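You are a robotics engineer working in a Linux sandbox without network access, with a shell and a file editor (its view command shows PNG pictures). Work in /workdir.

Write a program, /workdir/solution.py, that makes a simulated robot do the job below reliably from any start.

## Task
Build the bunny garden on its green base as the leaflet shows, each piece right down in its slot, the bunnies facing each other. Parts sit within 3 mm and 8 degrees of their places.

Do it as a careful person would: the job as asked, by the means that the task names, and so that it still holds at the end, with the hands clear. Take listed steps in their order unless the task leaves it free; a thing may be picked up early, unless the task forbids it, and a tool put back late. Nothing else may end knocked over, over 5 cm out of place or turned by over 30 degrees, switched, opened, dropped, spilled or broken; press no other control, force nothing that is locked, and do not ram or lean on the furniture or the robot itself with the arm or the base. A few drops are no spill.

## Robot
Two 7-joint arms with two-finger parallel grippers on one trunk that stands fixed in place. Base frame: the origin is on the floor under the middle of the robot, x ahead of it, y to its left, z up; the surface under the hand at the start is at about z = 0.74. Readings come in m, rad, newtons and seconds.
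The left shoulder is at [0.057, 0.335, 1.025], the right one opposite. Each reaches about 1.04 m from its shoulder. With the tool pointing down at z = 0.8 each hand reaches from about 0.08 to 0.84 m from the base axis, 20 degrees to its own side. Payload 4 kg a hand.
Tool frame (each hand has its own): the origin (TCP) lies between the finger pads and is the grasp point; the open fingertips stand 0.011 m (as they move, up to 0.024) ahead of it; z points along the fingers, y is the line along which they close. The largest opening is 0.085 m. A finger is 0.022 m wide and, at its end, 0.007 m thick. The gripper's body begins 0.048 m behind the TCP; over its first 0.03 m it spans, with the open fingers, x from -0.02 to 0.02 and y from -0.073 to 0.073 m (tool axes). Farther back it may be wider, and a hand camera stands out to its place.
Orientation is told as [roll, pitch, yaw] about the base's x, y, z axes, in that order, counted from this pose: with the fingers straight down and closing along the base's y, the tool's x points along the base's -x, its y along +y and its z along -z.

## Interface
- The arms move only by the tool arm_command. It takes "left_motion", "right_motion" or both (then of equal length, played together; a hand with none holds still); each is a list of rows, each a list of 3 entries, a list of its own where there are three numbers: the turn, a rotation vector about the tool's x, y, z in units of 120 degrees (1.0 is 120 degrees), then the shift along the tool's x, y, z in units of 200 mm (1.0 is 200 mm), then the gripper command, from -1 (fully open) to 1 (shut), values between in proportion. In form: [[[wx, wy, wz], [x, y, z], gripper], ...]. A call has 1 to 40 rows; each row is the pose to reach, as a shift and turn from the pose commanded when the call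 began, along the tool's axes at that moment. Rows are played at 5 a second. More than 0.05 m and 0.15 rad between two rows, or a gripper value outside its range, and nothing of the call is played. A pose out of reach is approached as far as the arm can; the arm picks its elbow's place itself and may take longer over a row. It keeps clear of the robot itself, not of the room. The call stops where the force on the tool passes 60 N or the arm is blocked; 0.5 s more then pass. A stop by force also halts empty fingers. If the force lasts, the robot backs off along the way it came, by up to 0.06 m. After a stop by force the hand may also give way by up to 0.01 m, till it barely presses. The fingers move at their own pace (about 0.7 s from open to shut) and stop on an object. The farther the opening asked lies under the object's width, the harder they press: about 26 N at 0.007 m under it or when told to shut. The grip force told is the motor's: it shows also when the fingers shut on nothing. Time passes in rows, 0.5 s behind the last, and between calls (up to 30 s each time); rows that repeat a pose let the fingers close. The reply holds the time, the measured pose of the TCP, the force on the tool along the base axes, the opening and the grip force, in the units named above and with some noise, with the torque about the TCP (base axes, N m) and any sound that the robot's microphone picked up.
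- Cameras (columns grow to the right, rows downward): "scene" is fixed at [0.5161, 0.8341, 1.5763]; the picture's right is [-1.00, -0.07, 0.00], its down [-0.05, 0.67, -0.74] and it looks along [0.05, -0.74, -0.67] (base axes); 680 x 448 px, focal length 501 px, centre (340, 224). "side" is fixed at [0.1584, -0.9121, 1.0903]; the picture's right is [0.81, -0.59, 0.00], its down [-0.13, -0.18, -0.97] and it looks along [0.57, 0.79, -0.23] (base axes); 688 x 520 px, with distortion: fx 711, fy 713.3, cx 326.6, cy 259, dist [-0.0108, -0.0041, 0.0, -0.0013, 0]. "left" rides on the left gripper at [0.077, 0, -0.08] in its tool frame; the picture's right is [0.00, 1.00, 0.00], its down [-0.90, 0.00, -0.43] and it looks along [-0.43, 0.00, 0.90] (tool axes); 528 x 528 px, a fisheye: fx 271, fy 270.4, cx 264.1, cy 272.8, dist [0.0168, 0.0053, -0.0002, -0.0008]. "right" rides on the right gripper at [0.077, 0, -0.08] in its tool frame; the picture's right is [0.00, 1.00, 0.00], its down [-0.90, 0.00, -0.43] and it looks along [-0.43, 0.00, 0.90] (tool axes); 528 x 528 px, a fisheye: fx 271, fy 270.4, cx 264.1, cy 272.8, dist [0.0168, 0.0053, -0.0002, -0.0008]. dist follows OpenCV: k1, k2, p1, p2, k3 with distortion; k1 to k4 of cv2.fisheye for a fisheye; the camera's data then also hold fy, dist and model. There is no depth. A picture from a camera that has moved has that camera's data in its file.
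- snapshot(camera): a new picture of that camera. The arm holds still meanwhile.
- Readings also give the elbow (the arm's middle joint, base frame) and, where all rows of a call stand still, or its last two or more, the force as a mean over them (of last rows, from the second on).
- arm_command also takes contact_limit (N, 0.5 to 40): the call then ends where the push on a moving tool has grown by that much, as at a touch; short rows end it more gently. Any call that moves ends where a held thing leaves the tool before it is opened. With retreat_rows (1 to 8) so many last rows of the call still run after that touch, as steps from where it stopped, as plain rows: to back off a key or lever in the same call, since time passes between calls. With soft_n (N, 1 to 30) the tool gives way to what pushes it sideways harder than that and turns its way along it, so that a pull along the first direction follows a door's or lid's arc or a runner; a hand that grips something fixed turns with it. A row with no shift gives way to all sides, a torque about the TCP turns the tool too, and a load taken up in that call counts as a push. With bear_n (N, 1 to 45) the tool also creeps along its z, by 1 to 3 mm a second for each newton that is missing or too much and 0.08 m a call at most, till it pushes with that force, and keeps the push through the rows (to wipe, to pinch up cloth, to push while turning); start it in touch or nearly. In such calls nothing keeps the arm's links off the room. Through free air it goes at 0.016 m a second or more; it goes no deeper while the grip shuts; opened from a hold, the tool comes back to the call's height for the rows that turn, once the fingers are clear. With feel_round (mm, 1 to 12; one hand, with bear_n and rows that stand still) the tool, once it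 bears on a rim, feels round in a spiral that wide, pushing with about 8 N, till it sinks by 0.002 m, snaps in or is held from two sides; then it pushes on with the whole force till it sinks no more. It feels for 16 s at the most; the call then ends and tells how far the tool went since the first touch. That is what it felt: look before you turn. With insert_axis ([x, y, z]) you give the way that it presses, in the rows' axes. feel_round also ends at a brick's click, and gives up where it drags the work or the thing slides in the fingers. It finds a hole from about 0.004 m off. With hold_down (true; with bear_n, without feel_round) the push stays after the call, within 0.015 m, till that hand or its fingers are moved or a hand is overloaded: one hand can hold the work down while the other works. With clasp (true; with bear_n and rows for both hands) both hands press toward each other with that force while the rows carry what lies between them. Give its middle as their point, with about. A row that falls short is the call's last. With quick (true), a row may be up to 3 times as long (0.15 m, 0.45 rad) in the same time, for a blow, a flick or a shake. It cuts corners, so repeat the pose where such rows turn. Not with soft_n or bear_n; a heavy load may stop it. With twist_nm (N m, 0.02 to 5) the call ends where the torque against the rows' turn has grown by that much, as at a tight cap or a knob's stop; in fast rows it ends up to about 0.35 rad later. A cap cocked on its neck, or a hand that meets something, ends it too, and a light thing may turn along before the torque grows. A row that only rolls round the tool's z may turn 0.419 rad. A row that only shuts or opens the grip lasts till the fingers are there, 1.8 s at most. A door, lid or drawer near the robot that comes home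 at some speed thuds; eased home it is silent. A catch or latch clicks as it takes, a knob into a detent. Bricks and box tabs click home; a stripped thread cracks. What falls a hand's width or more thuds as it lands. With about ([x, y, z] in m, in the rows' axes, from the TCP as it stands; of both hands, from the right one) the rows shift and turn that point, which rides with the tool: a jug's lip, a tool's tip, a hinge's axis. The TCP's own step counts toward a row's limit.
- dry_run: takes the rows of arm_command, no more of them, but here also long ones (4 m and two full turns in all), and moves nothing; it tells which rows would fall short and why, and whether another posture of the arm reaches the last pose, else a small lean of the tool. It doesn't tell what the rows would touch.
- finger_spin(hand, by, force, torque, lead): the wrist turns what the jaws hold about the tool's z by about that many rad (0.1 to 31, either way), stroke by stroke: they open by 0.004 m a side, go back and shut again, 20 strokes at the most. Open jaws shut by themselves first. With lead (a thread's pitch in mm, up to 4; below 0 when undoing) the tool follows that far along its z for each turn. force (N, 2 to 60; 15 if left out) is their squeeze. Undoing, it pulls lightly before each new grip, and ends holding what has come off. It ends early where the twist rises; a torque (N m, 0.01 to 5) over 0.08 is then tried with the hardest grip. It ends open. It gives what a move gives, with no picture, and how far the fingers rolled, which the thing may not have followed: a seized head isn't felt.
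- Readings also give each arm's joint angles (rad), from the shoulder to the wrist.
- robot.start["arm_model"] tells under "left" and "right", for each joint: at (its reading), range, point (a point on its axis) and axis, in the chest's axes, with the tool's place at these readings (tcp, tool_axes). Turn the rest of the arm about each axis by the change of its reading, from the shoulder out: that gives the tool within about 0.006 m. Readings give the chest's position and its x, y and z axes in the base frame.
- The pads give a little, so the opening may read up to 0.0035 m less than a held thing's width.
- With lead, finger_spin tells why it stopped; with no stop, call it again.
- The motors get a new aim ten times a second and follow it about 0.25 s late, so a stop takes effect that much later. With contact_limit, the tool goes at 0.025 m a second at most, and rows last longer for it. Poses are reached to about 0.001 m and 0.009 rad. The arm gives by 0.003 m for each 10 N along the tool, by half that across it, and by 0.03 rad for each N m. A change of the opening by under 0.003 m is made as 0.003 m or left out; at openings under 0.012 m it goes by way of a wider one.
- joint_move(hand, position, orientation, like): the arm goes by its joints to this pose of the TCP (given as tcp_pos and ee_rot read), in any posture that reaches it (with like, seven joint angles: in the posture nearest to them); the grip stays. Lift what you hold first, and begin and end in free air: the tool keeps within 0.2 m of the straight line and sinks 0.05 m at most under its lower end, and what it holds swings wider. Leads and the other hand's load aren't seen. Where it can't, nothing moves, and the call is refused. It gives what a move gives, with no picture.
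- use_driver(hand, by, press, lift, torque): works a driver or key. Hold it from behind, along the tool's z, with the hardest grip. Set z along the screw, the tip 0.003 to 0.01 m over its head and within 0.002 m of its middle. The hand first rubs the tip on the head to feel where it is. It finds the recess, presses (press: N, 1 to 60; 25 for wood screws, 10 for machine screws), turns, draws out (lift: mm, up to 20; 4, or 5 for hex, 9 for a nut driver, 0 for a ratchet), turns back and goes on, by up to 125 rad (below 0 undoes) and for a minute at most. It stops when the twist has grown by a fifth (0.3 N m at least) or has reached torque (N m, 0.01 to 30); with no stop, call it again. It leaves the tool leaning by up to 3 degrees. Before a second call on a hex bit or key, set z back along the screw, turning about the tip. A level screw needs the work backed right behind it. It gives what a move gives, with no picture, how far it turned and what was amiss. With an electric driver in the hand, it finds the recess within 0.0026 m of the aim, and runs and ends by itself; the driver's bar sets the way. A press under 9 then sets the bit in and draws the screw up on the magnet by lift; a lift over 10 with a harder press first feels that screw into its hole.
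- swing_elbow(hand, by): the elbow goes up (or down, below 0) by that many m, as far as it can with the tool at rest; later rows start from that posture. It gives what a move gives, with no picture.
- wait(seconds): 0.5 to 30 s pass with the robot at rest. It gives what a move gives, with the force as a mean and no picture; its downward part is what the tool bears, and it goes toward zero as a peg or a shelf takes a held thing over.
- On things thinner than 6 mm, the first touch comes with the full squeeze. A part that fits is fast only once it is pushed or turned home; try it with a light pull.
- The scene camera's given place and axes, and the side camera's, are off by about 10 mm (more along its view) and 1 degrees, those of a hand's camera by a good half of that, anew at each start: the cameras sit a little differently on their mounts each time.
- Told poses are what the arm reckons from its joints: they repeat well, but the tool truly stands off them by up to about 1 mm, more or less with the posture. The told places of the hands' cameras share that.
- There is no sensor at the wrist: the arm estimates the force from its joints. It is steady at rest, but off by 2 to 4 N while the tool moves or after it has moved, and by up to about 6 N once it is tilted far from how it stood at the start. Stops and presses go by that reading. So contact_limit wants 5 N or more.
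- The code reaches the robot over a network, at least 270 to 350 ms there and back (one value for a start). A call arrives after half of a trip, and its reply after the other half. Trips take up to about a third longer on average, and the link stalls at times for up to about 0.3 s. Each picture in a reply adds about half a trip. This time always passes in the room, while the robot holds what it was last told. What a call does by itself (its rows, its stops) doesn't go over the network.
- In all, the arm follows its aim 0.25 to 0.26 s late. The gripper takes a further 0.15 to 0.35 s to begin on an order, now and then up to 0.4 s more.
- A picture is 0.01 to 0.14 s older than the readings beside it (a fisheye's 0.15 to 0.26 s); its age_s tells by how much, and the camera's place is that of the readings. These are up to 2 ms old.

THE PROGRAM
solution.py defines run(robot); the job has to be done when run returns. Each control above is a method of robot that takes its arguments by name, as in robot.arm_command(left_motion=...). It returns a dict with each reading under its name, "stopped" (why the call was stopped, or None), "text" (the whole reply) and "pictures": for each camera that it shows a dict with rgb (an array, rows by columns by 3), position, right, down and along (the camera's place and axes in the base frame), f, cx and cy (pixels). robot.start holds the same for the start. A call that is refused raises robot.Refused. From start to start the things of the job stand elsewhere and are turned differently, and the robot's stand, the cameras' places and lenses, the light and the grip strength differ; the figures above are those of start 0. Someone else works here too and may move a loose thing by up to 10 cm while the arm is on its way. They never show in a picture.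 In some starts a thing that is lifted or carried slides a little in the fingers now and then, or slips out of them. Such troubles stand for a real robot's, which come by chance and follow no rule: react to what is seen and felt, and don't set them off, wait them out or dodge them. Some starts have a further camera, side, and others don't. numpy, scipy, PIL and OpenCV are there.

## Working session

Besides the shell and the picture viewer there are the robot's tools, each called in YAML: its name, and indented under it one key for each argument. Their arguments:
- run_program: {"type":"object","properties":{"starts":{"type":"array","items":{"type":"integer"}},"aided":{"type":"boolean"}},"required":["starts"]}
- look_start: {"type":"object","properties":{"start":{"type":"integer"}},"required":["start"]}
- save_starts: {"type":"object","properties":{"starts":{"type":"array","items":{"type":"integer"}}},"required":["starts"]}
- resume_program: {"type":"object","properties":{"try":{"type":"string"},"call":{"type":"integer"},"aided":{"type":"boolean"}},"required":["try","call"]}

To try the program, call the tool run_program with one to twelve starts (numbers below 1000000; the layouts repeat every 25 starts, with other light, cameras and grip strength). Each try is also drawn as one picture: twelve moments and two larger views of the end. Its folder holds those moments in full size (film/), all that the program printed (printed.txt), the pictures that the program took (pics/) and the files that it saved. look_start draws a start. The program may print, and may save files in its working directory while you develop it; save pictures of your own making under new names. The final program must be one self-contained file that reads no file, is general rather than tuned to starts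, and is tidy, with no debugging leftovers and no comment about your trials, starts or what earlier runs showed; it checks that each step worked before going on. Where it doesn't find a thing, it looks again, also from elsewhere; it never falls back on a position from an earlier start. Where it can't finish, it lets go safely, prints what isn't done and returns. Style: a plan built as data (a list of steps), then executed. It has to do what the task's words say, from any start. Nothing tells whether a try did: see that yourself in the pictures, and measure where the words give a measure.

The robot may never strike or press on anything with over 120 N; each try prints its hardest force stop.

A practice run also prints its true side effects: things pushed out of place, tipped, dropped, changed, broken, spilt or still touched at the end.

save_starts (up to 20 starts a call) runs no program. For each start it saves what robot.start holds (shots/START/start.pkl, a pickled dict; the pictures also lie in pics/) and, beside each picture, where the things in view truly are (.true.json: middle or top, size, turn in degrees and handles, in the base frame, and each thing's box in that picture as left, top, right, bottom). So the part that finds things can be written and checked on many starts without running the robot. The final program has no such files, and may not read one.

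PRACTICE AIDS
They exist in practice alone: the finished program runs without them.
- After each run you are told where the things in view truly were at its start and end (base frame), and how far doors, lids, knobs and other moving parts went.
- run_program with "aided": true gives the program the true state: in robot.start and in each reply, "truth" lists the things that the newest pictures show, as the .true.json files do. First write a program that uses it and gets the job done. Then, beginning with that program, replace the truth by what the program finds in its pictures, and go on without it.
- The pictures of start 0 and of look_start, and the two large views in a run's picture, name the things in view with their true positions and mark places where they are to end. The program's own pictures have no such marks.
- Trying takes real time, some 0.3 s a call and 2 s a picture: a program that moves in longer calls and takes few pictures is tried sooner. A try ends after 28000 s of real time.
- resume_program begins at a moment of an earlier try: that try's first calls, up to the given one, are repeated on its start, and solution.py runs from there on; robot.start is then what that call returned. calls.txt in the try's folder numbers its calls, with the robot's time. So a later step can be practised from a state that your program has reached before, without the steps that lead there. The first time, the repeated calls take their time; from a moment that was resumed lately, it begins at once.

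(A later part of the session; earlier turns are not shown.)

View /workdir/view/a.png

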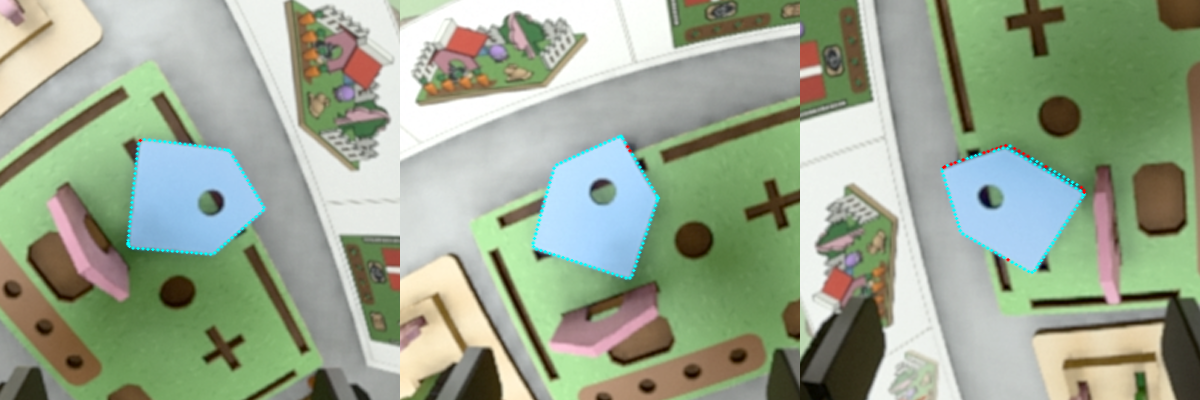

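```bash
cd /workdir && ls && wc -l src/*.py solution.py
```

```text
build.sh
dev
pics
runs
shots
solution.py
src
start0
summ.py
view
   101 src/1_geometry.py
   255 src/2_shapes.py
   253 src/3_vision.py
   356 src/4_scene.py
   577 src/5_planner.py
   126 src/6_arms.py
   496 src/7_job.py
  2222 solution.py
  4386 total
```

```bash
cd /workdir && cat src/7_job.py
```

```text
# ---------------------------------------------------------------- the job

@dataclass(eq=False)
class Step:
    """A piece to be set into its seat, a pose in the frame of the base; with no seat it is to be set aside."""
    name: str
    kind: str
    seat: np.ndarray


def seat(x, y, yaw=0, height=0):
    return flat_pose(x * MM, y * MM, BASE_HEIGHT - SLOT_DEPTH + height * MM, yaw * DEG)


def make_plan():
    """The steps of the leaflet in their order."""
    steps = [Step('door wall', 'door', seat(-58, 1)), Step('window wall', 'window', seat(-58, 47)),
             Step('roof', 'roof', seat(-58, 24, height=80)),
             Step('green tree', 'green tree', seat(62, 25)), Step('pink tree', 'pink tree', seat(62, 25, 90)),
             Step('egg', 'egg', seat(6, 21)),
             Step('black bunny', 'black bunny', seat(-50, -30, 180)), Step('beige bunny', 'beige bunny', seat(68, -55))]
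    fences = {'back left': (-55, 75), 'back right': (55, 75), 'left': (-116, 11, 90), 'right': (116, 11, 90)}
    steps += [Step(f'{where} fence', 'fence', seat(*place)) for where, place in fences.items()]
    return steps + [Step(f'carrot {k + 1}', 'carrot', seat(x, -65)) for k, x in enumerate((-90, -57, -24, 9))]


# TCP, heading, lean and roll of the left hand's views; the right hand's are their mirror image.
SURVEY = [((0.62, 0.44, 0.96), 0, 15, 0), ((0.54, 0.27, 0.96), 0, 22, 0), ((0.64, 0.17, 0.96), -15, 15, 60),
          ((0.62, 0.06, 0.92), -30, 12, 90), ((0.57, -0.02, 0.92), -30, 15, 0), ((0.60, 0.02, 0.92), -30, 12, -90),
          ((0.62, 0.27, 0.97), 0, 15, -70)]
SURVEY_SHIFTS = [(0, 0, 0), (0.03, 0.08, -0.01), (-0.07, -0.05, 0.03)]
# Offsets (mm, in the piece's frame) that are tried in turn when a piece lands on the rim of its slot.
NUDGES = np.vstack([np.zeros((2, 2)), circle(0, 0, 0.9, 4)[[0, 2, 1, 3]], circle(0, 0, 1.7, 8)[[0, 4, 2, 6, 1, 5, 3, 7]]])
MOST_MOVES, MOST_LOOKS, MOST_SURVEYS = 10, 50, 9


def error_from(seat_pose, piece):
    """How far a piece is off a seat, and by what angle, taking its symmetry into account."""
    relative = inverse(seat_pose) @ piece.pose
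    yaw = yaw_of(relative)
    like = yaw if piece.kind in ROUND else 0 if piece.kind in BUNNIES else np.pi * round(yaw / np.pi)
    return apart(flat_pose(0, 0, 0, like), relative)


class Builder:
    """Carries out the steps with both arms."""

    def __init__(self, robot, plan):
        self.plan, self.arms = plan, {side: Arm(robot, side) for side in SIDES}
        self.scene = Scene([(step.kind, step.seat) for step in plan])
        self.arm, self.surveys, self.calibrated = self.arms['right'], 0, set()
        self.step, self.unsure, self.focus, self.trusted = None, True, None, []
        self.base_origin = self.base_approved = None

    @property
    def helper(self):
        return next(arm for arm in self.arms.values() if arm is not self.arm)

    def use(self, side):
        """Takes the other arm out of the way."""
        for arm in self.arms.values():
            if arm.side != side:
                arm.park()
        self.arm = self.arms[side]
        return self.arm

    # ------------------------------------------------------------ looking

    def survey(self):
        """Looks over the whole table with both hands, each time from other places."""
        shots, shift = [], SURVEY_SHIFTS[self.surveys % len(SURVEY_SHIFTS)]
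        self.surveys += 1
        for side, sign in SIDES.items():
            arm, own = self.use(side), []
            for position, heading, lean, roll in SURVEY:
                view = leaning_tool(np.add(position, shift) * (1, sign, 1), sign * heading * DEG, lean * DEG, sign * roll * DEG)
                arm.travel(view, None if arm.load else OPEN)
                own.append(arm.look())
            mount = None if side in self.calibrated else calibrate(own)
            if mount is not None:
                arm.mount = mount
                self.calibrated.add(side)
                log('mount', side, np.round(mount[:3, 3] / MM, 1), np.round(spin_of(mount[:3, :3]) * 1000, 1))  # DEV
            shots += own if side in self.calibrated else []
        if shots:
            self.scene.update(shots)
        log_scene(self)  # DEV

    def look_around(self, point):
        """Looks at a point from three sides."""
        side = self.arm.side if self.arm.load or point[1] * SIDES[self.arm.side] > -0.08 else 'left' if point[1] > 0 else 'right'
        arm, shots = self.use(side), []
        way = unit((point - shoulder_of(side)) * (1, 1, 0))
        position = np.r_[(point - 0.03 * way)[:2], TRAVEL_Z + 0.03]
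        position[0] = np.clip(position[0], 0.5, 0.72)
        for roll in np.array([-80, 0, 80]) * DEG * (1 if wrist_angles(side, arm.aim)[1] < 0 else -1):
            arm.travel(leaning_tool(position, np.arctan2(way[1], way[0]), 10 * DEG, roll), None if arm.load else OPEN)
            shots.append(arm.look())
        self.scene.update(shots)
        log_scene(self)  # DEV

    def take_stock(self):
        """Looks again where something went wrong, and farther afield while anything is lacking."""
        if self.focus is not None:
            self.look_around(self.focus)
        self.focus = None
        for _ in SURVEY_SHIFTS[:MOST_SURVEYS - self.surveys]:
            if len(self.calibrated) < 2 or any(self.scene.lacking(kind) for kind in COUNTS if kind not in FIXTURES[1:]):
                self.survey()
        if len(self.calibrated) < 2 or not self.scene.one('base'):
            raise Mishap('the base cannot be made out')
        self.unsure = False

    def question(self, things):
        """Has these things looked at anew, unless that was just done."""
        things = [thing for thing in things if thing not in self.trusted]
        if things:
            self.focus, self.trusted = things[0].middle, self.trusted + things
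            raise Mishap(f'the {things[0].kind} is not where it was')

    def checked_look(self):
        """A picture that shows everything where it is thought to be."""
        shot = self.arm.look()
        self.question(self.scene.doubted(shot, self.arm.held))
        return shot

    # ------------------------------------------------------------ planning

    def seated(self, step):
        """The piece that sits in a step's seat as it should."""
        base = self.scene.one('base')
        for piece in self.scene.all(step.kind) if base else ():
            distance, angle = error_from(base.pose @ step.seat, piece)
            if distance < 3.2 * MM and angle < 6 * DEG:
                return piece
        return None

    def undone(self):
        return [step for step in self.plan if not self.seated(step)]

    def on_base(self, kind):
        return [piece for piece in self.scene.all(kind) if support_height(piece.middle[None], self.scene.all('base'))[0] > TABLE_Z]

    def next_step(self):
        """The first step that isn't done, unless a piece that rides on its piece has to come off first."""
        step = self.undone()[0]
        rider = next((kind for kind, lower in RIDES_ON.items() if step.kind in lower and self.on_base(kind)), None)
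        return Step(f'taking the {rider} off', rider, None) if rider else step

    def candidates(self, step):
        """The pieces that a step may take; one that is astray on the base goes first."""
        if step.seat is None:
            return self.on_base(step.kind)
        free = [piece for piece in self.scene.all(step.kind) if all(self.seated(other) is not piece for other in self.plan)]
        return [piece for piece in self.on_base(step.kind) if piece in free] or free

    def destinations(self, step, piece):
        """Lists of goals for a piece, from its seat to ever longer detours."""
        kind, others = step.kind, [thing for thing in self.scene.things if thing is not piece]
        if step.seat is None:
            yield [(rest, 0) for rest in resting_places(kind, others, self.scene.area)]
            return
        goals = seat_goals(kind, self.scene.one('base').pose @ step.seat)
        yield goals
        upright = by_way_of(kind, resting_places(kind, others, self.scene.area), goals, others)
        yield upright
        lying = kind not in FLAT and tilt_of(piece.pose) > 30 * DEG
        yield by_way_of(kind, resting_places(kind, others, self.scene.area, piece.pose[:3, :3]), goals + upright, others) if lying else []

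    def choose_transfer(self, step):
        """The next move of a piece for a step, and the goals that it is made for."""
        best, limit, pieces = None, HOPELESS, self.candidates(step)
        for lists in zip(*[self.destinations(step, piece) for piece in pieces]):
            for piece, goals in zip(pieces, lists):
                transfer = plan_transfer(piece, goals, self.scene.things, limit)
                if transfer:
                    best, limit = (transfer, goals), transfer.cost - 0.2
            if limit < EASY:
                break
        for piece in pieces:
            transfer = None if best else plan_pick(piece, self.scene.things)
            best = (transfer, []) if transfer else best
        if best is None:
            self.focus = pieces[0].middle if pieces else None
            raise Mishap(f'no way was found to take the {step.kind}' if pieces else f'no {step.kind} was found')
        return best

    def choose_drop(self, step, goals):
        """Where and how the hand is to leave its piece; None if the other hand has to take it."""
        arm = self.arm
        for options in () if by_edges(step.kind, arm.grasp) else chain([goals], self.destinations(step, *arm.held)):
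            drop = plan_drop(arm.side, arm.grasp, step.kind, options, self.scene.things)
            if drop:
                return drop
        return None

    # ------------------------------------------------------------ moving pieces

    def close_in(self, arm, transfer, prior, hiders=()):
        """From just outside a thing: looks at it once more, moves in and grips it."""
        piece, pick, outside = transfer.piece, transfer.pick, arm.tool
        fit = refine(piece, [arm.look()], [*self.scene.things, *hiders], prior)
        shift = Thing(piece.kind, fit.pose).middle - piece.middle
        turn = spin_of(fit.pose[:3, :3] @ piece.pose[:3, :3].T)
        log('   seen', round(fit.support, 2), int(fit.length), np.round(shift / MM, 1), np.round(turn / DEG, 1), versus(piece.kind, fit.pose))  # DEV
        self.question([piece] if fit.support < GONE and fit.length > 60 and not hiders else [])
        if np.linalg.norm(shift) > 5 * MM or np.linalg.norm(turn) > 10 * DEG:
            raise Mishap(f'the {piece.kind} is not where it was')
        if not hiders:
            shift, turn = shift * (X + Y), turn * Z if tilt_of(piece.pose) < 4 * DEG or by_edges(piece.kind, transfer.grasp) else turn
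        tool = shifted(turned(pick.tool, turn, piece.middle), shift - by_edges(piece.kind, transfer.grasp) * 0.8 * MM * Z)
        arm.line(shifted(tool, 0.7 * STAND_OFF * pick.away))
        arm.line(tool, 0.003, contact_limit=TOUCH)
        missed = apart(arm.tool, tool)[0] > 3 * MM
        if not missed:
            arm.grip(SHUT)
            missed = not -4 * MM < arm.gap - transfer.grasp.width < 2.5 * MM
        log('   grip', round(arm.gap / MM, 1), np.round((arm.tool - tool)[:3, 3] / MM, 1))  # DEV
        if missed:
            arm.grip(pick.opening)
            arm.line(outside, 0.008)
            raise Mishap(f'the fingers did not get hold of the {piece.kind}')

    def take_hold(self, transfer):
        arm, piece, pick = self.use(transfer.side), transfer.piece, transfer.pick
        log('PICK', piece.kind, describe(transfer))  # DEV
        self.focus = piece.middle
        outside = within_reach(arm.side, shifted(pick.tool, STAND_OFF * pick.away))
        arm.travel(outside, pick.opening)
        self.checked_look()
        arm.lower(outside)
        standing = belief((1.5, 1.5, 0.5), (1, 1, 1 if piece.kind in FLAT else 4))
        self.close_in(arm, transfer, standing if tilt_of(piece.pose) < 4 * DEG else belief((2, 2, 0.5), (2, 2, 4)))

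    def pick(self, transfer):
        self.take_hold(transfer)
        arm, piece, pick = self.arm, transfer.piece, transfer.pick
        self.scene.things.remove(piece)
        arm.load, arm.width, self.scene.held = Thing(piece.kind, inverse(pick.tool) @ pick.place), transfer.grasp.width, piece.kind
        in_slot = piece.kind in FLAT and tilt_of(pick.place) < 15 * DEG
        arm.line(shifted(arm.tool, 0.02 * (pick.place[:3, 2] if in_slot else Z)), 0.006)
        arm.rise()

    def hand_over(self, step):
        """Has the other hand take the piece in the air, with a grasp that can set it down."""
        giver, taker, scene, held = self.arm, self.helper, self.scene, self.arm.grasp
        goals = list(chain(*self.destinations(step, *giver.held)))
        meeting = goals and plan_handover(giver.side, held, step.kind, goals, scene.things, free_spots(scene.things, scene.area, 3))
        if not meeting:
            raise Mishap(f'no way was found to set the {step.kind} down')
        place, grasp = meeting
        log('HANDOVER', np.round(place[:3, 3], 3), np.round(grasp.tool[:3, 3] / MM), np.round((place @ held.tool)[:3, 2], 2), np.round((place @ grasp.tool)[:3, 2], 2), np.round(wrist_angles(giver.side, place @ held.tool), 1), np.round(wrist_angles(taker.side, place @ grasp.tool), 1))  # DEV
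        taker.park()
        giver.travel(place @ held.tool)
        self.see_load([giver.look()])
        if self.has_slid(held):
            return
        piece, = giver.held
        tool = piece.pose @ grasp.tool
        pick = Contact(piece.pose, tool, grasp.width + 2 * HANDOVER_MARGIN, -tool[:3, 2], 0)
        try:
            taker.travel(shifted(tool, 3 * STAND_OFF * pick.away), pick.opening)
            taker.lower(shifted(tool, STAND_OFF * pick.away))
            self.close_in(taker, Transfer(taker.side, piece, grasp, pick), belief(1.5, 2), [giver.look().hand])
        except Mishap:
            taker.line(shifted(taker.tool, 2 * STAND_OFF * pick.away))
            raise
        taker.load, taker.width, giver.load, self.arm = Thing(step.kind, inverse(grasp.tool)), grasp.width, None, taker
        giver.grip(held.width + 2 * HANDOVER_MARGIN)
        giver.line(giver.tool @ pose(-2 * STAND_OFF * Z))
        giver.park()

    def place_base(self):
        """Slides the base a little if a seat is out of reach, and tells whether it lay well already."""
        base, scene = self.scene.one('base'), self.scene
        if self.base_origin is None:
            self.base_origin = base.pose
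        elif np.all(np.array(apart(base.pose, self.base_approved)) < (8 * MM, 4 * DEG)):
            return True
        haul = ease_base(base, self.base_origin, scene.seats, [self.plan.index(step) for step in self.undone()], scene.things)
        self.base_approved = haul.drop.place if haul else base.pose
        if haul:
            self.take_hold(haul)
            self.arm.line(self.arm.tool @ inverse(haul.pick.tool) @ haul.drop.tool, 0.004, contact_limit=2 * GUARD)
            scene.move_board(base, self.arm.tool @ inverse(haul.grasp.tool))
            self.arm.grip(haul.drop.opening)
            self.arm.rise()
            self.unsure = True
        return not haul

    def call_helper(self, tool, held):
        """Brings the free hand to where it sees a piece that the other holds with this pose of its tool."""
        helper = self.helper
        helper.park()
        view = viewpoint(helper.side, helper.aim, self.arm.side, [tool, self.arm.tool], held, self.scene.things)
        log('   view', view is not None and (np.round(view[:3, 3] - held.middle, 2), np.round(wrist_angles(helper.side, view), 1), round(np.arccos(-view[2, 2]) / DEG)))  # DEV
        if view is not None:
            with suppress(Mishap):
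                helper.travel(view, OPEN)

    def both_looks(self, board):
        """A picture from each hand, set right by the board."""
        arm, shots = self.arm, [self.arm.look(), self.helper.look()]
        if board and not self.scene.align(board, shots, [shots[0].hand] + arm.held):
            raise Mishap(f'the {board.kind} is not where it was')
        return shots

    def see_load(self, shots):
        """The held piece's pose in the tool frame; the arm notes how it has slid."""
        arm = self.arm
        fit = fit_in_hand(arm.load, shots, self.scene.things)
        log('   held', round(fit.support, 2), int(fit.length), in_hand(arm, shots[0], fit), versus(arm.load.kind, fit.pose))  # DEV
        if fit.support < GONE:
            return arm.load.pose
        seen = inverse(shots[0].tool) @ fit.pose
        change = seen @ inverse(arm.load.pose)
        slid = pose(change[:3, 3] * (X + Z), spin(spin_of(change[:3, :3]) * Y)) @ arm.load.pose
        arm.load.pose = seen if arm.load.kind in ROUND else slid
        return seen

    def has_slid(self, grasp):
        return np.any(np.array(apart(grasp.tool, self.arm.grasp.tool)) > (4 * MM, 5 * DEG))

    def guide_offset(self, kind, shots, hiders):
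        """How far the tops of the pieces on which this kind rides stand off their places."""
        offsets = []
        for guide in self.scene.all(*RIDES_ON[kind]):
            slot, fit = self.scene.slot_under(guide), fit_in_slot(guide, shots, self.scene.things + hiders)
            log('   guide', guide.kind, round(fit.support, 2), int(fit.length), slot is not None and np.round((inverse(slot) @ fit.pose)[:3, 3] / MM, 1), round(tilt_of(fit.pose) / DEG, 1))  # DEV
            if slot is None or fit.length > 100 and (fit.support < GONE or apart(slot, fit.pose)[1] > 6 * DEG):
                raise Mishap(f'the {guide.kind} does not stand as it should')
            offsets.append((fit.pose - slot)[:3] @ (0, 0, 1.7 * guide.shape.middle[2], 1) * (X + Y))
        return np.mean(offsets, axis=0)

    def insert(self, place, board, grasp):
        """Lowers the piece through each gate over a slot, lined up by sight; false if it needs a new plan."""
        arm, kind = self.arm, self.arm.load.kind
        slot, corners = inverse(board.pose) @ place, SHAPES[kind].corners
        gates = GATES[kind] if board.kind == 'base' else (HOLE_DEPTH,)
        foot = np.array([(0, y, 0) for y in (-0.02, 0.02)]) if kind == 'roof' else corners[corners[:, 2] < 2 * MM]
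        tries = dict.fromkeys(gates, 0)
        while max(tries.values()) < len(NUDGES):
            shots = self.both_looks(board)
            load, place = self.see_load(shots), board.pose @ slot
            held, up = Thing(kind, shots[0].tool @ load), place[:3, 2]
            heights = carry(inverse(place) @ held.pose, foot)[:, 2] - foot[:, 2]
            tool = place @ inverse(load)
            rise = fingers_rise(tool, arm.width, self.scene.things)
            log('   at', np.round((inverse(place) @ held.pose)[:3, 3] / MM, 1), np.round(spin_of(place[:3, :3].T @ held.pose[:3, :3]) / DEG, 1), 'h %.1f..%.1f rise %.1f' % (heights.min() / MM, heights.max() / MM, rise / MM))  # DEV
            if heights.max() < min(rise + 3 * MM, gates[-1] - 1.2 * MM):
                return True
            if self.has_slid(grasp):
                return False
            gate = next((gate for gate in gates if heights.max() > gate - 3 * MM), gates[-1])
            if kind == 'roof' or gate > SLOT_DEPTH:
                tool = shifted(tool, self.guide_offset(kind, shots, [held, shots[0].hand]))
            tool = arm.tool @ inverse(shots[0].tool) @ shifted(tool, place[:3, :2] @ NUDGES[tries[gate]] * MM)
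            tries[gate] += 1
            if heights.min() < gate + 2 * MM:
                arm.line(shifted(arm.tool, (gate + 4 * MM - heights.min()) * up), 0.004)
            arm.settle(shifted(tool, (gate + 3 * MM) * up), carry(load, foot))
            end = next((lower + 8 * MM for lower in gates if lower < gate), rise)
            if arm.line(shifted(tool, max(gate - 10 * MM, end) * up), 0.0013, contact_limit=TOUCH) and end < gate - 10 * MM:
                arm.line(shifted(tool, end * up), 0.003, contact_limit=TOUCH)
        raise Mishap(f'the {kind} does not go into its slot')

    def set_down(self, place, grasp):
        """Lowers the piece onto a level top; false if it needs a new plan."""
        arm = self.arm
        self.see_load(self.both_looks(None))
        if self.has_slid(grasp):
            return False
        tool = place @ arm.grasp.tool
        tool = shifted(tool, fingers_rise(tool, arm.width, self.scene.things) * Z)
        arm.line(shifted(tool, 5 * MM * Z), 0.006)
        arm.line(tool, 0.0013, contact_limit=TOUCH)
        return True

    def bring(self, drop, board):
        """Carries the piece to its place and lowers it; false if it needs a new plan."""
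        arm, kind, grasp = self.arm, self.arm.load.kind, self.arm.grasp
        arm.rise()
        self.helper.park()
        arm.travel(drop.tool)
        self.focus = Thing(kind, drop.place).middle
        self.see_load([self.checked_look()])
        if self.has_slid(grasp):
            return False
        hover = (GATES[kind][0] if board and board.kind == 'base' else SLOT_DEPTH) + 14 * MM
        tool = within_reach(arm.side, shifted(drop.place @ arm.grasp.tool, hover * drop.place[:3, 2]))
        self.call_helper(tool, Thing(kind, shifted(drop.place, hover / 2 * Z)))
        arm.lower(tool)
        return self.insert(drop.place, board, grasp) if board else self.set_down(drop.place, grasp)

    def let_go(self, drop, board):
        """Opens the fingers, draws back and checks that the piece stays as it was put."""
        arm, scene = self.arm, self.scene
        piece, = arm.held
        piece.pose = scene.slot_under(piece, 0.02) if board else drop.place
        scene.things.append(piece)
        arm.load = scene.held = None
        arm.grip(drop.opening)
        arm.line(shifted(arm.tool, STAND_OFF * drop.away), 0.007)
        arm.rise()
        shots = self.both_looks(board)
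        others = [thing for thing in scene.things if thing is not piece] + [shots[0].hand]
        fit = fit_in_slot(piece, shots, others) if board else best_fit(piece.kind, [piece.pose], shots, others)
        distance, angle = apart(fit.pose, piece.pose)
        log('   placed', round(fit.support, 2), int(fit.length), np.round((fit.pose - piece.pose)[:3, 3] / MM, 1), round(angle / DEG, 1), versus(piece.kind, fit.pose))  # DEV
        self.helper.park()
        if fit.support < FOUND or board and (distance > 2.5 * MM or angle > 4.5 * DEG):
            raise Mishap(f'the {piece.kind} may not stand as it should')
        piece.pose, self.focus = fit.pose, None

    def put(self, step, goals):
        for _ in range(6):
            drop, board = self.choose_drop(step, goals), None
            if drop is None:
                self.hand_over(step)
                continue
            log('DROP', step.name, describe(drop))  # DEV
            if self.scene.slot_under(Thing(step.kind, drop.place)) is not None:
                board = min(self.scene.all('base', 'rack'), key=lambda board: apart(board.pose, drop.place)[0])
            if self.bring(drop, board):
                return self.let_go(drop, board)
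        raise Mishap(f'the {step.kind} keeps sliding in the fingers')

    def advance(self, step):
        """Brings a step's piece one move nearer to its seat; the last piece is followed by a look at the whole."""
        goals = []
        if not self.arm.load:
            if not self.place_base():
                return
            transfer, goals = self.choose_transfer(step)
            self.pick(transfer)
        self.put(step, goals)
        self.trusted = []
        if not self.undone():
            self.unsure, self.focus = True, self.scene.one('base').middle

    def lay_down(self):
        """Leaves the piece in the hand on a free spot, however it comes to lie."""
        arm = self.arm
        for spot in free_spots(self.scene.things, self.scene.area, 1):
            tool = leaning_tool(spot, 0, 0)
            tool = shifted(tool, (spot[2] + MM - lowest_point(tool, arm.load)) * Z)
            self.helper.park()
            arm.travel(tool)
            arm.line(tool, 0.004, contact_limit=TOUCH)
            arm.load = None
            arm.grip(min(arm.width + 16 * MM, OPEN))

    # ------------------------------------------------------------ the whole job

    def attempt(self, name, action, *arguments):
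        """Runs an action; after a mishap the table has to be looked at anew."""
        try:
            action(*arguments)
        except Mishap as mishap:
            print(f'{name}: {mishap}')
            log('MISHAP', name, mishap)  # DEV
            self.unsure = True
            if self.scene.held and not self.arm.load:
                self.focus, self.scene.held = self.arm.tool[:3, 3], None

    def build(self):
        """Works through the steps, and goes back to any that came undone."""
        for arm in [*self.arms.values()] * 2:
            if apart(arm.aim, arm.home)[0] > 0.02:
                self.attempt('getting ready', arm.unwind)
        moves = Counter()
        while self.unsure or self.arm.load or self.undone():
            if not self.unsure and not self.arm.load:
                self.step = self.next_step()
            name, action = ('looking', self.take_stock) if self.unsure else (self.step.name, partial(self.advance, self.step))
            moves[name] += 1
            if moves[name] > (MOST_LOOKS if self.unsure else MOST_MOVES):
                break
            self.attempt(name, action)

    def finish(self):
        if self.arm.load:
            self.attempt('letting go', self.lay_down)
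        for arm in self.arms.values():
            self.attempt('clearing the hands', arm.park)


def run(robot):
    start_log(robot)  # DEV
    builder = Builder(robot, make_plan())
    builder.build()
    builder.finish()
    left = builder.undone()
    print('Not done: ' + ', '.join(step.name for step in left) if left else 'The bunny garden is built.')
```

```bash
cd /workdir && cat src/1_geometry.py src/6_arms.py
```

```text
"""Builds the bunny garden on its green base, in the order of the leaflet.

The hand cameras are calibrated on the base, every thing is found by fitting its outline to
the pictures, and each piece is moved with a grasp that is planned for reach and clearance.
"""
from collections import Counter
from contextlib import suppress
from dataclasses import dataclass
from functools import cached_property, lru_cache, partial, reduce
from itertools import chain, product

import cv2
import numpy as np
from scipy import ndimage
from scipy.optimize import least_squares
from scipy.spatial import ConvexHull, cKDTree
from scipy.spatial.transform import Rotation

MM = 0.001
DEG = np.pi / 180
X, Y, Z = np.eye(3)
TABLE_Z = 0.74


# ---------------------------------------------------------------- geometry

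def unit(v):
    return v / np.maximum(np.linalg.norm(v, axis=-1, keepdims=True), 1e-12)


def dot(a, b):
    return (a * b).sum(-1)


def pose(position=(0, 0, 0), rotation=np.eye(3)):
    matrix = np.eye(4)
    matrix[:3, :3], matrix[:3, 3] = rotation, position
    return matrix


def spin(vector):
    return Rotation.from_rotvec(vector).as_matrix()


def spin_of(rotation):
    return Rotation.from_matrix(rotation).as_rotvec()


def flat_pose(x, y, z, yaw=0.0):
    return pose((x, y, z), spin(Z * yaw))


HALF_TURN = flat_pose(0, 0, 0, np.pi)


def inverse(matrix):
    return pose(-matrix[:3, 3] @ matrix[:3, :3], matrix[:3, :3].T)


def carry(matrix, points):
    return points @ matrix[:3, :3].T + matrix[:3, 3]


def shifted(matrix, shift):
    return pose(matrix[:3, 3] + shift, matrix[:3, :3])


def turned(matrix, vector, about):
    """The pose after a turn (a rotation vector in the outer frame) about a point."""
    rotation = spin(vector)
    return pose(about + rotation @ (matrix[:3, 3] - about), rotation @ matrix[:3, :3])


def blend(a, b, share):
    turn = spin_of(b[:3, :3] @ a[:3, :3].T)
    return pose(a[:3, 3] + (b[:3, 3] - a[:3, 3]) * share, spin(turn * share) @ a[:3, :3])


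def apart(a, b):
    """Distance and angle between two poses."""
    cosine = (np.trace(a[:3, :3].T @ b[:3, :3]) - 1) / 2
    return np.linalg.norm(a[:3, 3] - b[:3, 3]), np.arccos(np.clip(cosine, -1, 1))


def turn_between(a, b):
    """The smallest turn that takes one direction to another."""
    axis = np.cross(a, b)
    return unit(axis) * np.arctan2(np.linalg.norm(axis), a @ b)


def tilt_of(matrix):
    return np.arccos(np.clip(matrix[2, 2], -1, 1))


def yaw_of(matrix):
    return np.arctan2(matrix[1, 0] - matrix[0, 1], matrix[0, 0] + matrix[1, 1])


def ramp(value, zero, one):
    return np.clip((value - zero) / (one - zero), 0, 1)



# ---------------------------------------------------------------- the arms

OPEN, SHUT = 0.085, 0.0
TOUCH, GUARD = 6.0, 10.0
HOME_POSTURE = [-0.4, 0.1, 0.0, 1.8, 0.0, 1.25, 0.35]


class Mishap(Exception):
    """Something did not go as planned."""


class Arm:
    """One arm with its gripper and camera; aim is the pose last commanded, load a thing in the tool frame."""

    def __init__(self, robot, side):
        self.robot, self.side, self.reading = robot, side, robot.start
        self.aim, self.opening = self.tool, OPEN
        self.tool_in_camera = inverse(told_camera(robot.start['pictures'][side])) @ self.tool
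        self.mount, self.load, self.width = np.eye(4), None, 0.0
        self.home = leaning_tool((0.42, 0.47 * SIDES[side], 1.03), 0, 0)

    @property
    def tool(self):
        rotation = Rotation.from_euler('xyz', self.reading[f'{self.side}_ee_rot']).as_matrix()
        return pose(self.reading[f'{self.side}_tcp_pos'], rotation @ np.diag([-1.0, 1, -1]))

    @property
    def gap(self):
        return self.reading[f'{self.side}_finger_gap']

    @property
    def grasp(self):
        return Grasp(inverse(self.load.pose), self.width, 0)

    @property
    def held(self):
        """The load, if any, as a list of things in the base frame."""
        return [Thing(self.load.kind, self.tool @ self.load.pose)] if self.load else []

    def rows(self, poses):
        steps = [inverse(self.aim) @ tool for tool in poses]
        grip = float(np.clip(1 - 2 * self.opening / OPEN, -1, 1))
        return {f'{self.side}_motion': [[(spin_of(step[:3, :3]) / (120 * DEG)).tolist(), (step[:3, 3] / 0.2).tolist(), grip]
                                        for step in steps]}

    def command(self, control, **arguments):
        try:
            self.reading = control(**arguments)
        except self.robot.Refused as refusal:
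            raise Mishap(f'the robot refused a move: {refusal}') from refusal
        if self.load and (self.gap < 1.5 * MM or 'left the tool' in (self.reading['stopped'] or '')):
            kind, self.load, self.aim = self.load.kind, None, self.tool
            raise Mishap(f'the {kind} slipped out of the fingers')

    def play(self, poses, **options):
        """Moves through the poses, and tells whether the last was reached."""
        for first in range(0, len(poses), 40):
            part = poses[first:first + 40]
            self.command(self.robot.arm_command, **self.rows(part), **options)
            distance, angle = apart(self.tool, part[-1])
            if self.reading['stopped'] or distance > 5 * MM or angle > 3 * DEG:
                self.aim = self.tool
                return False
            self.aim = part[-1]
        return True

    def aim_for(self, target):
        """The pose to command so that the measured pose comes to the target."""
        return target @ inverse(self.tool) @ self.aim

    def line(self, target, step=0.012, **options):
        start, end = self.aim, self.aim_for(target)
        return self.play(sampled(lambda share: within_reach(self.side, blend(start, end, share), 0.733), step, 0.07), **options)

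    def settle(self, target, points):
        """Comes to a near pose from above, anew till these points in the tool frame stand where they should."""
        for _ in range(4):
            end = self.aim_for(target)
            above = turned(shifted(end, 3 * MM * Z), DEG * Z, end[:3, 3])
            self.play(sampled(partial(blend, self.aim, above), 0.008, 0.07) + [end, end])
            errors = carry(self.tool, points) - carry(target, points)
            log('     settle', np.round(np.abs(errors).max(0) / MM, 1))  # DEV
            if np.hypot(errors[:, 0], errors[:, 1]).max() < 0.65 * MM:
                break

    def rise(self):
        if lowest_point(self.aim, self.load) < TRAVEL_Z - 3 * MM:
            self.line(raised(self.side, self.tool, self.load), 0.022)

    def unwind(self):
        """Goes home by the joints, into the posture that the planning counts on."""
        if self.tool[2, 3] < 0.95:
            self.line(within_reach(self.side, shifted(self.tool, (0.98 - self.tool[2, 3]) * Z)), 0.022)
        self.command(self.robot.joint_move, hand=self.side, position=self.home[:3, 3].tolist(), orientation=[0, 0, np.pi],
                     like=HOME_POSTURE)
        self.aim = self.tool

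    def travel(self, target, opening=None):
        """Goes up, and across to the raised pose over the target."""
        self.rise()
        self.opening = self.opening if opening is None else opening
        end = raised(self.side, target, self.load)
        for _ in range(2):
            if self.play(sampled(crossing(self.side, self.aim, end, self.load), 0.045, 0.14) + [end]):
                return
            self.unwind()
        raise Mishap('an arm could not go its way')

    def lower(self, target):
        """Comes down among the things, feeling for any touch."""
        if not (self.line(target, 0.005, contact_limit=GUARD) or self.line(target, 0.005, contact_limit=TOUCH)):
            raise Mishap('a hand met something on its way down')

    def grip(self, opening):
        self.opening = opening
        self.play([self.aim] * 2)

    def park(self):
        if apart(self.aim, self.home)[0] > 0.02:
            self.travel(self.home)

    def look(self):
        picture = self.robot.snapshot(camera=self.side)['pictures'][self.side]
        return Shot(picture, told_camera(picture) @ self.tool_in_camera, self.gap, self.mount)
```

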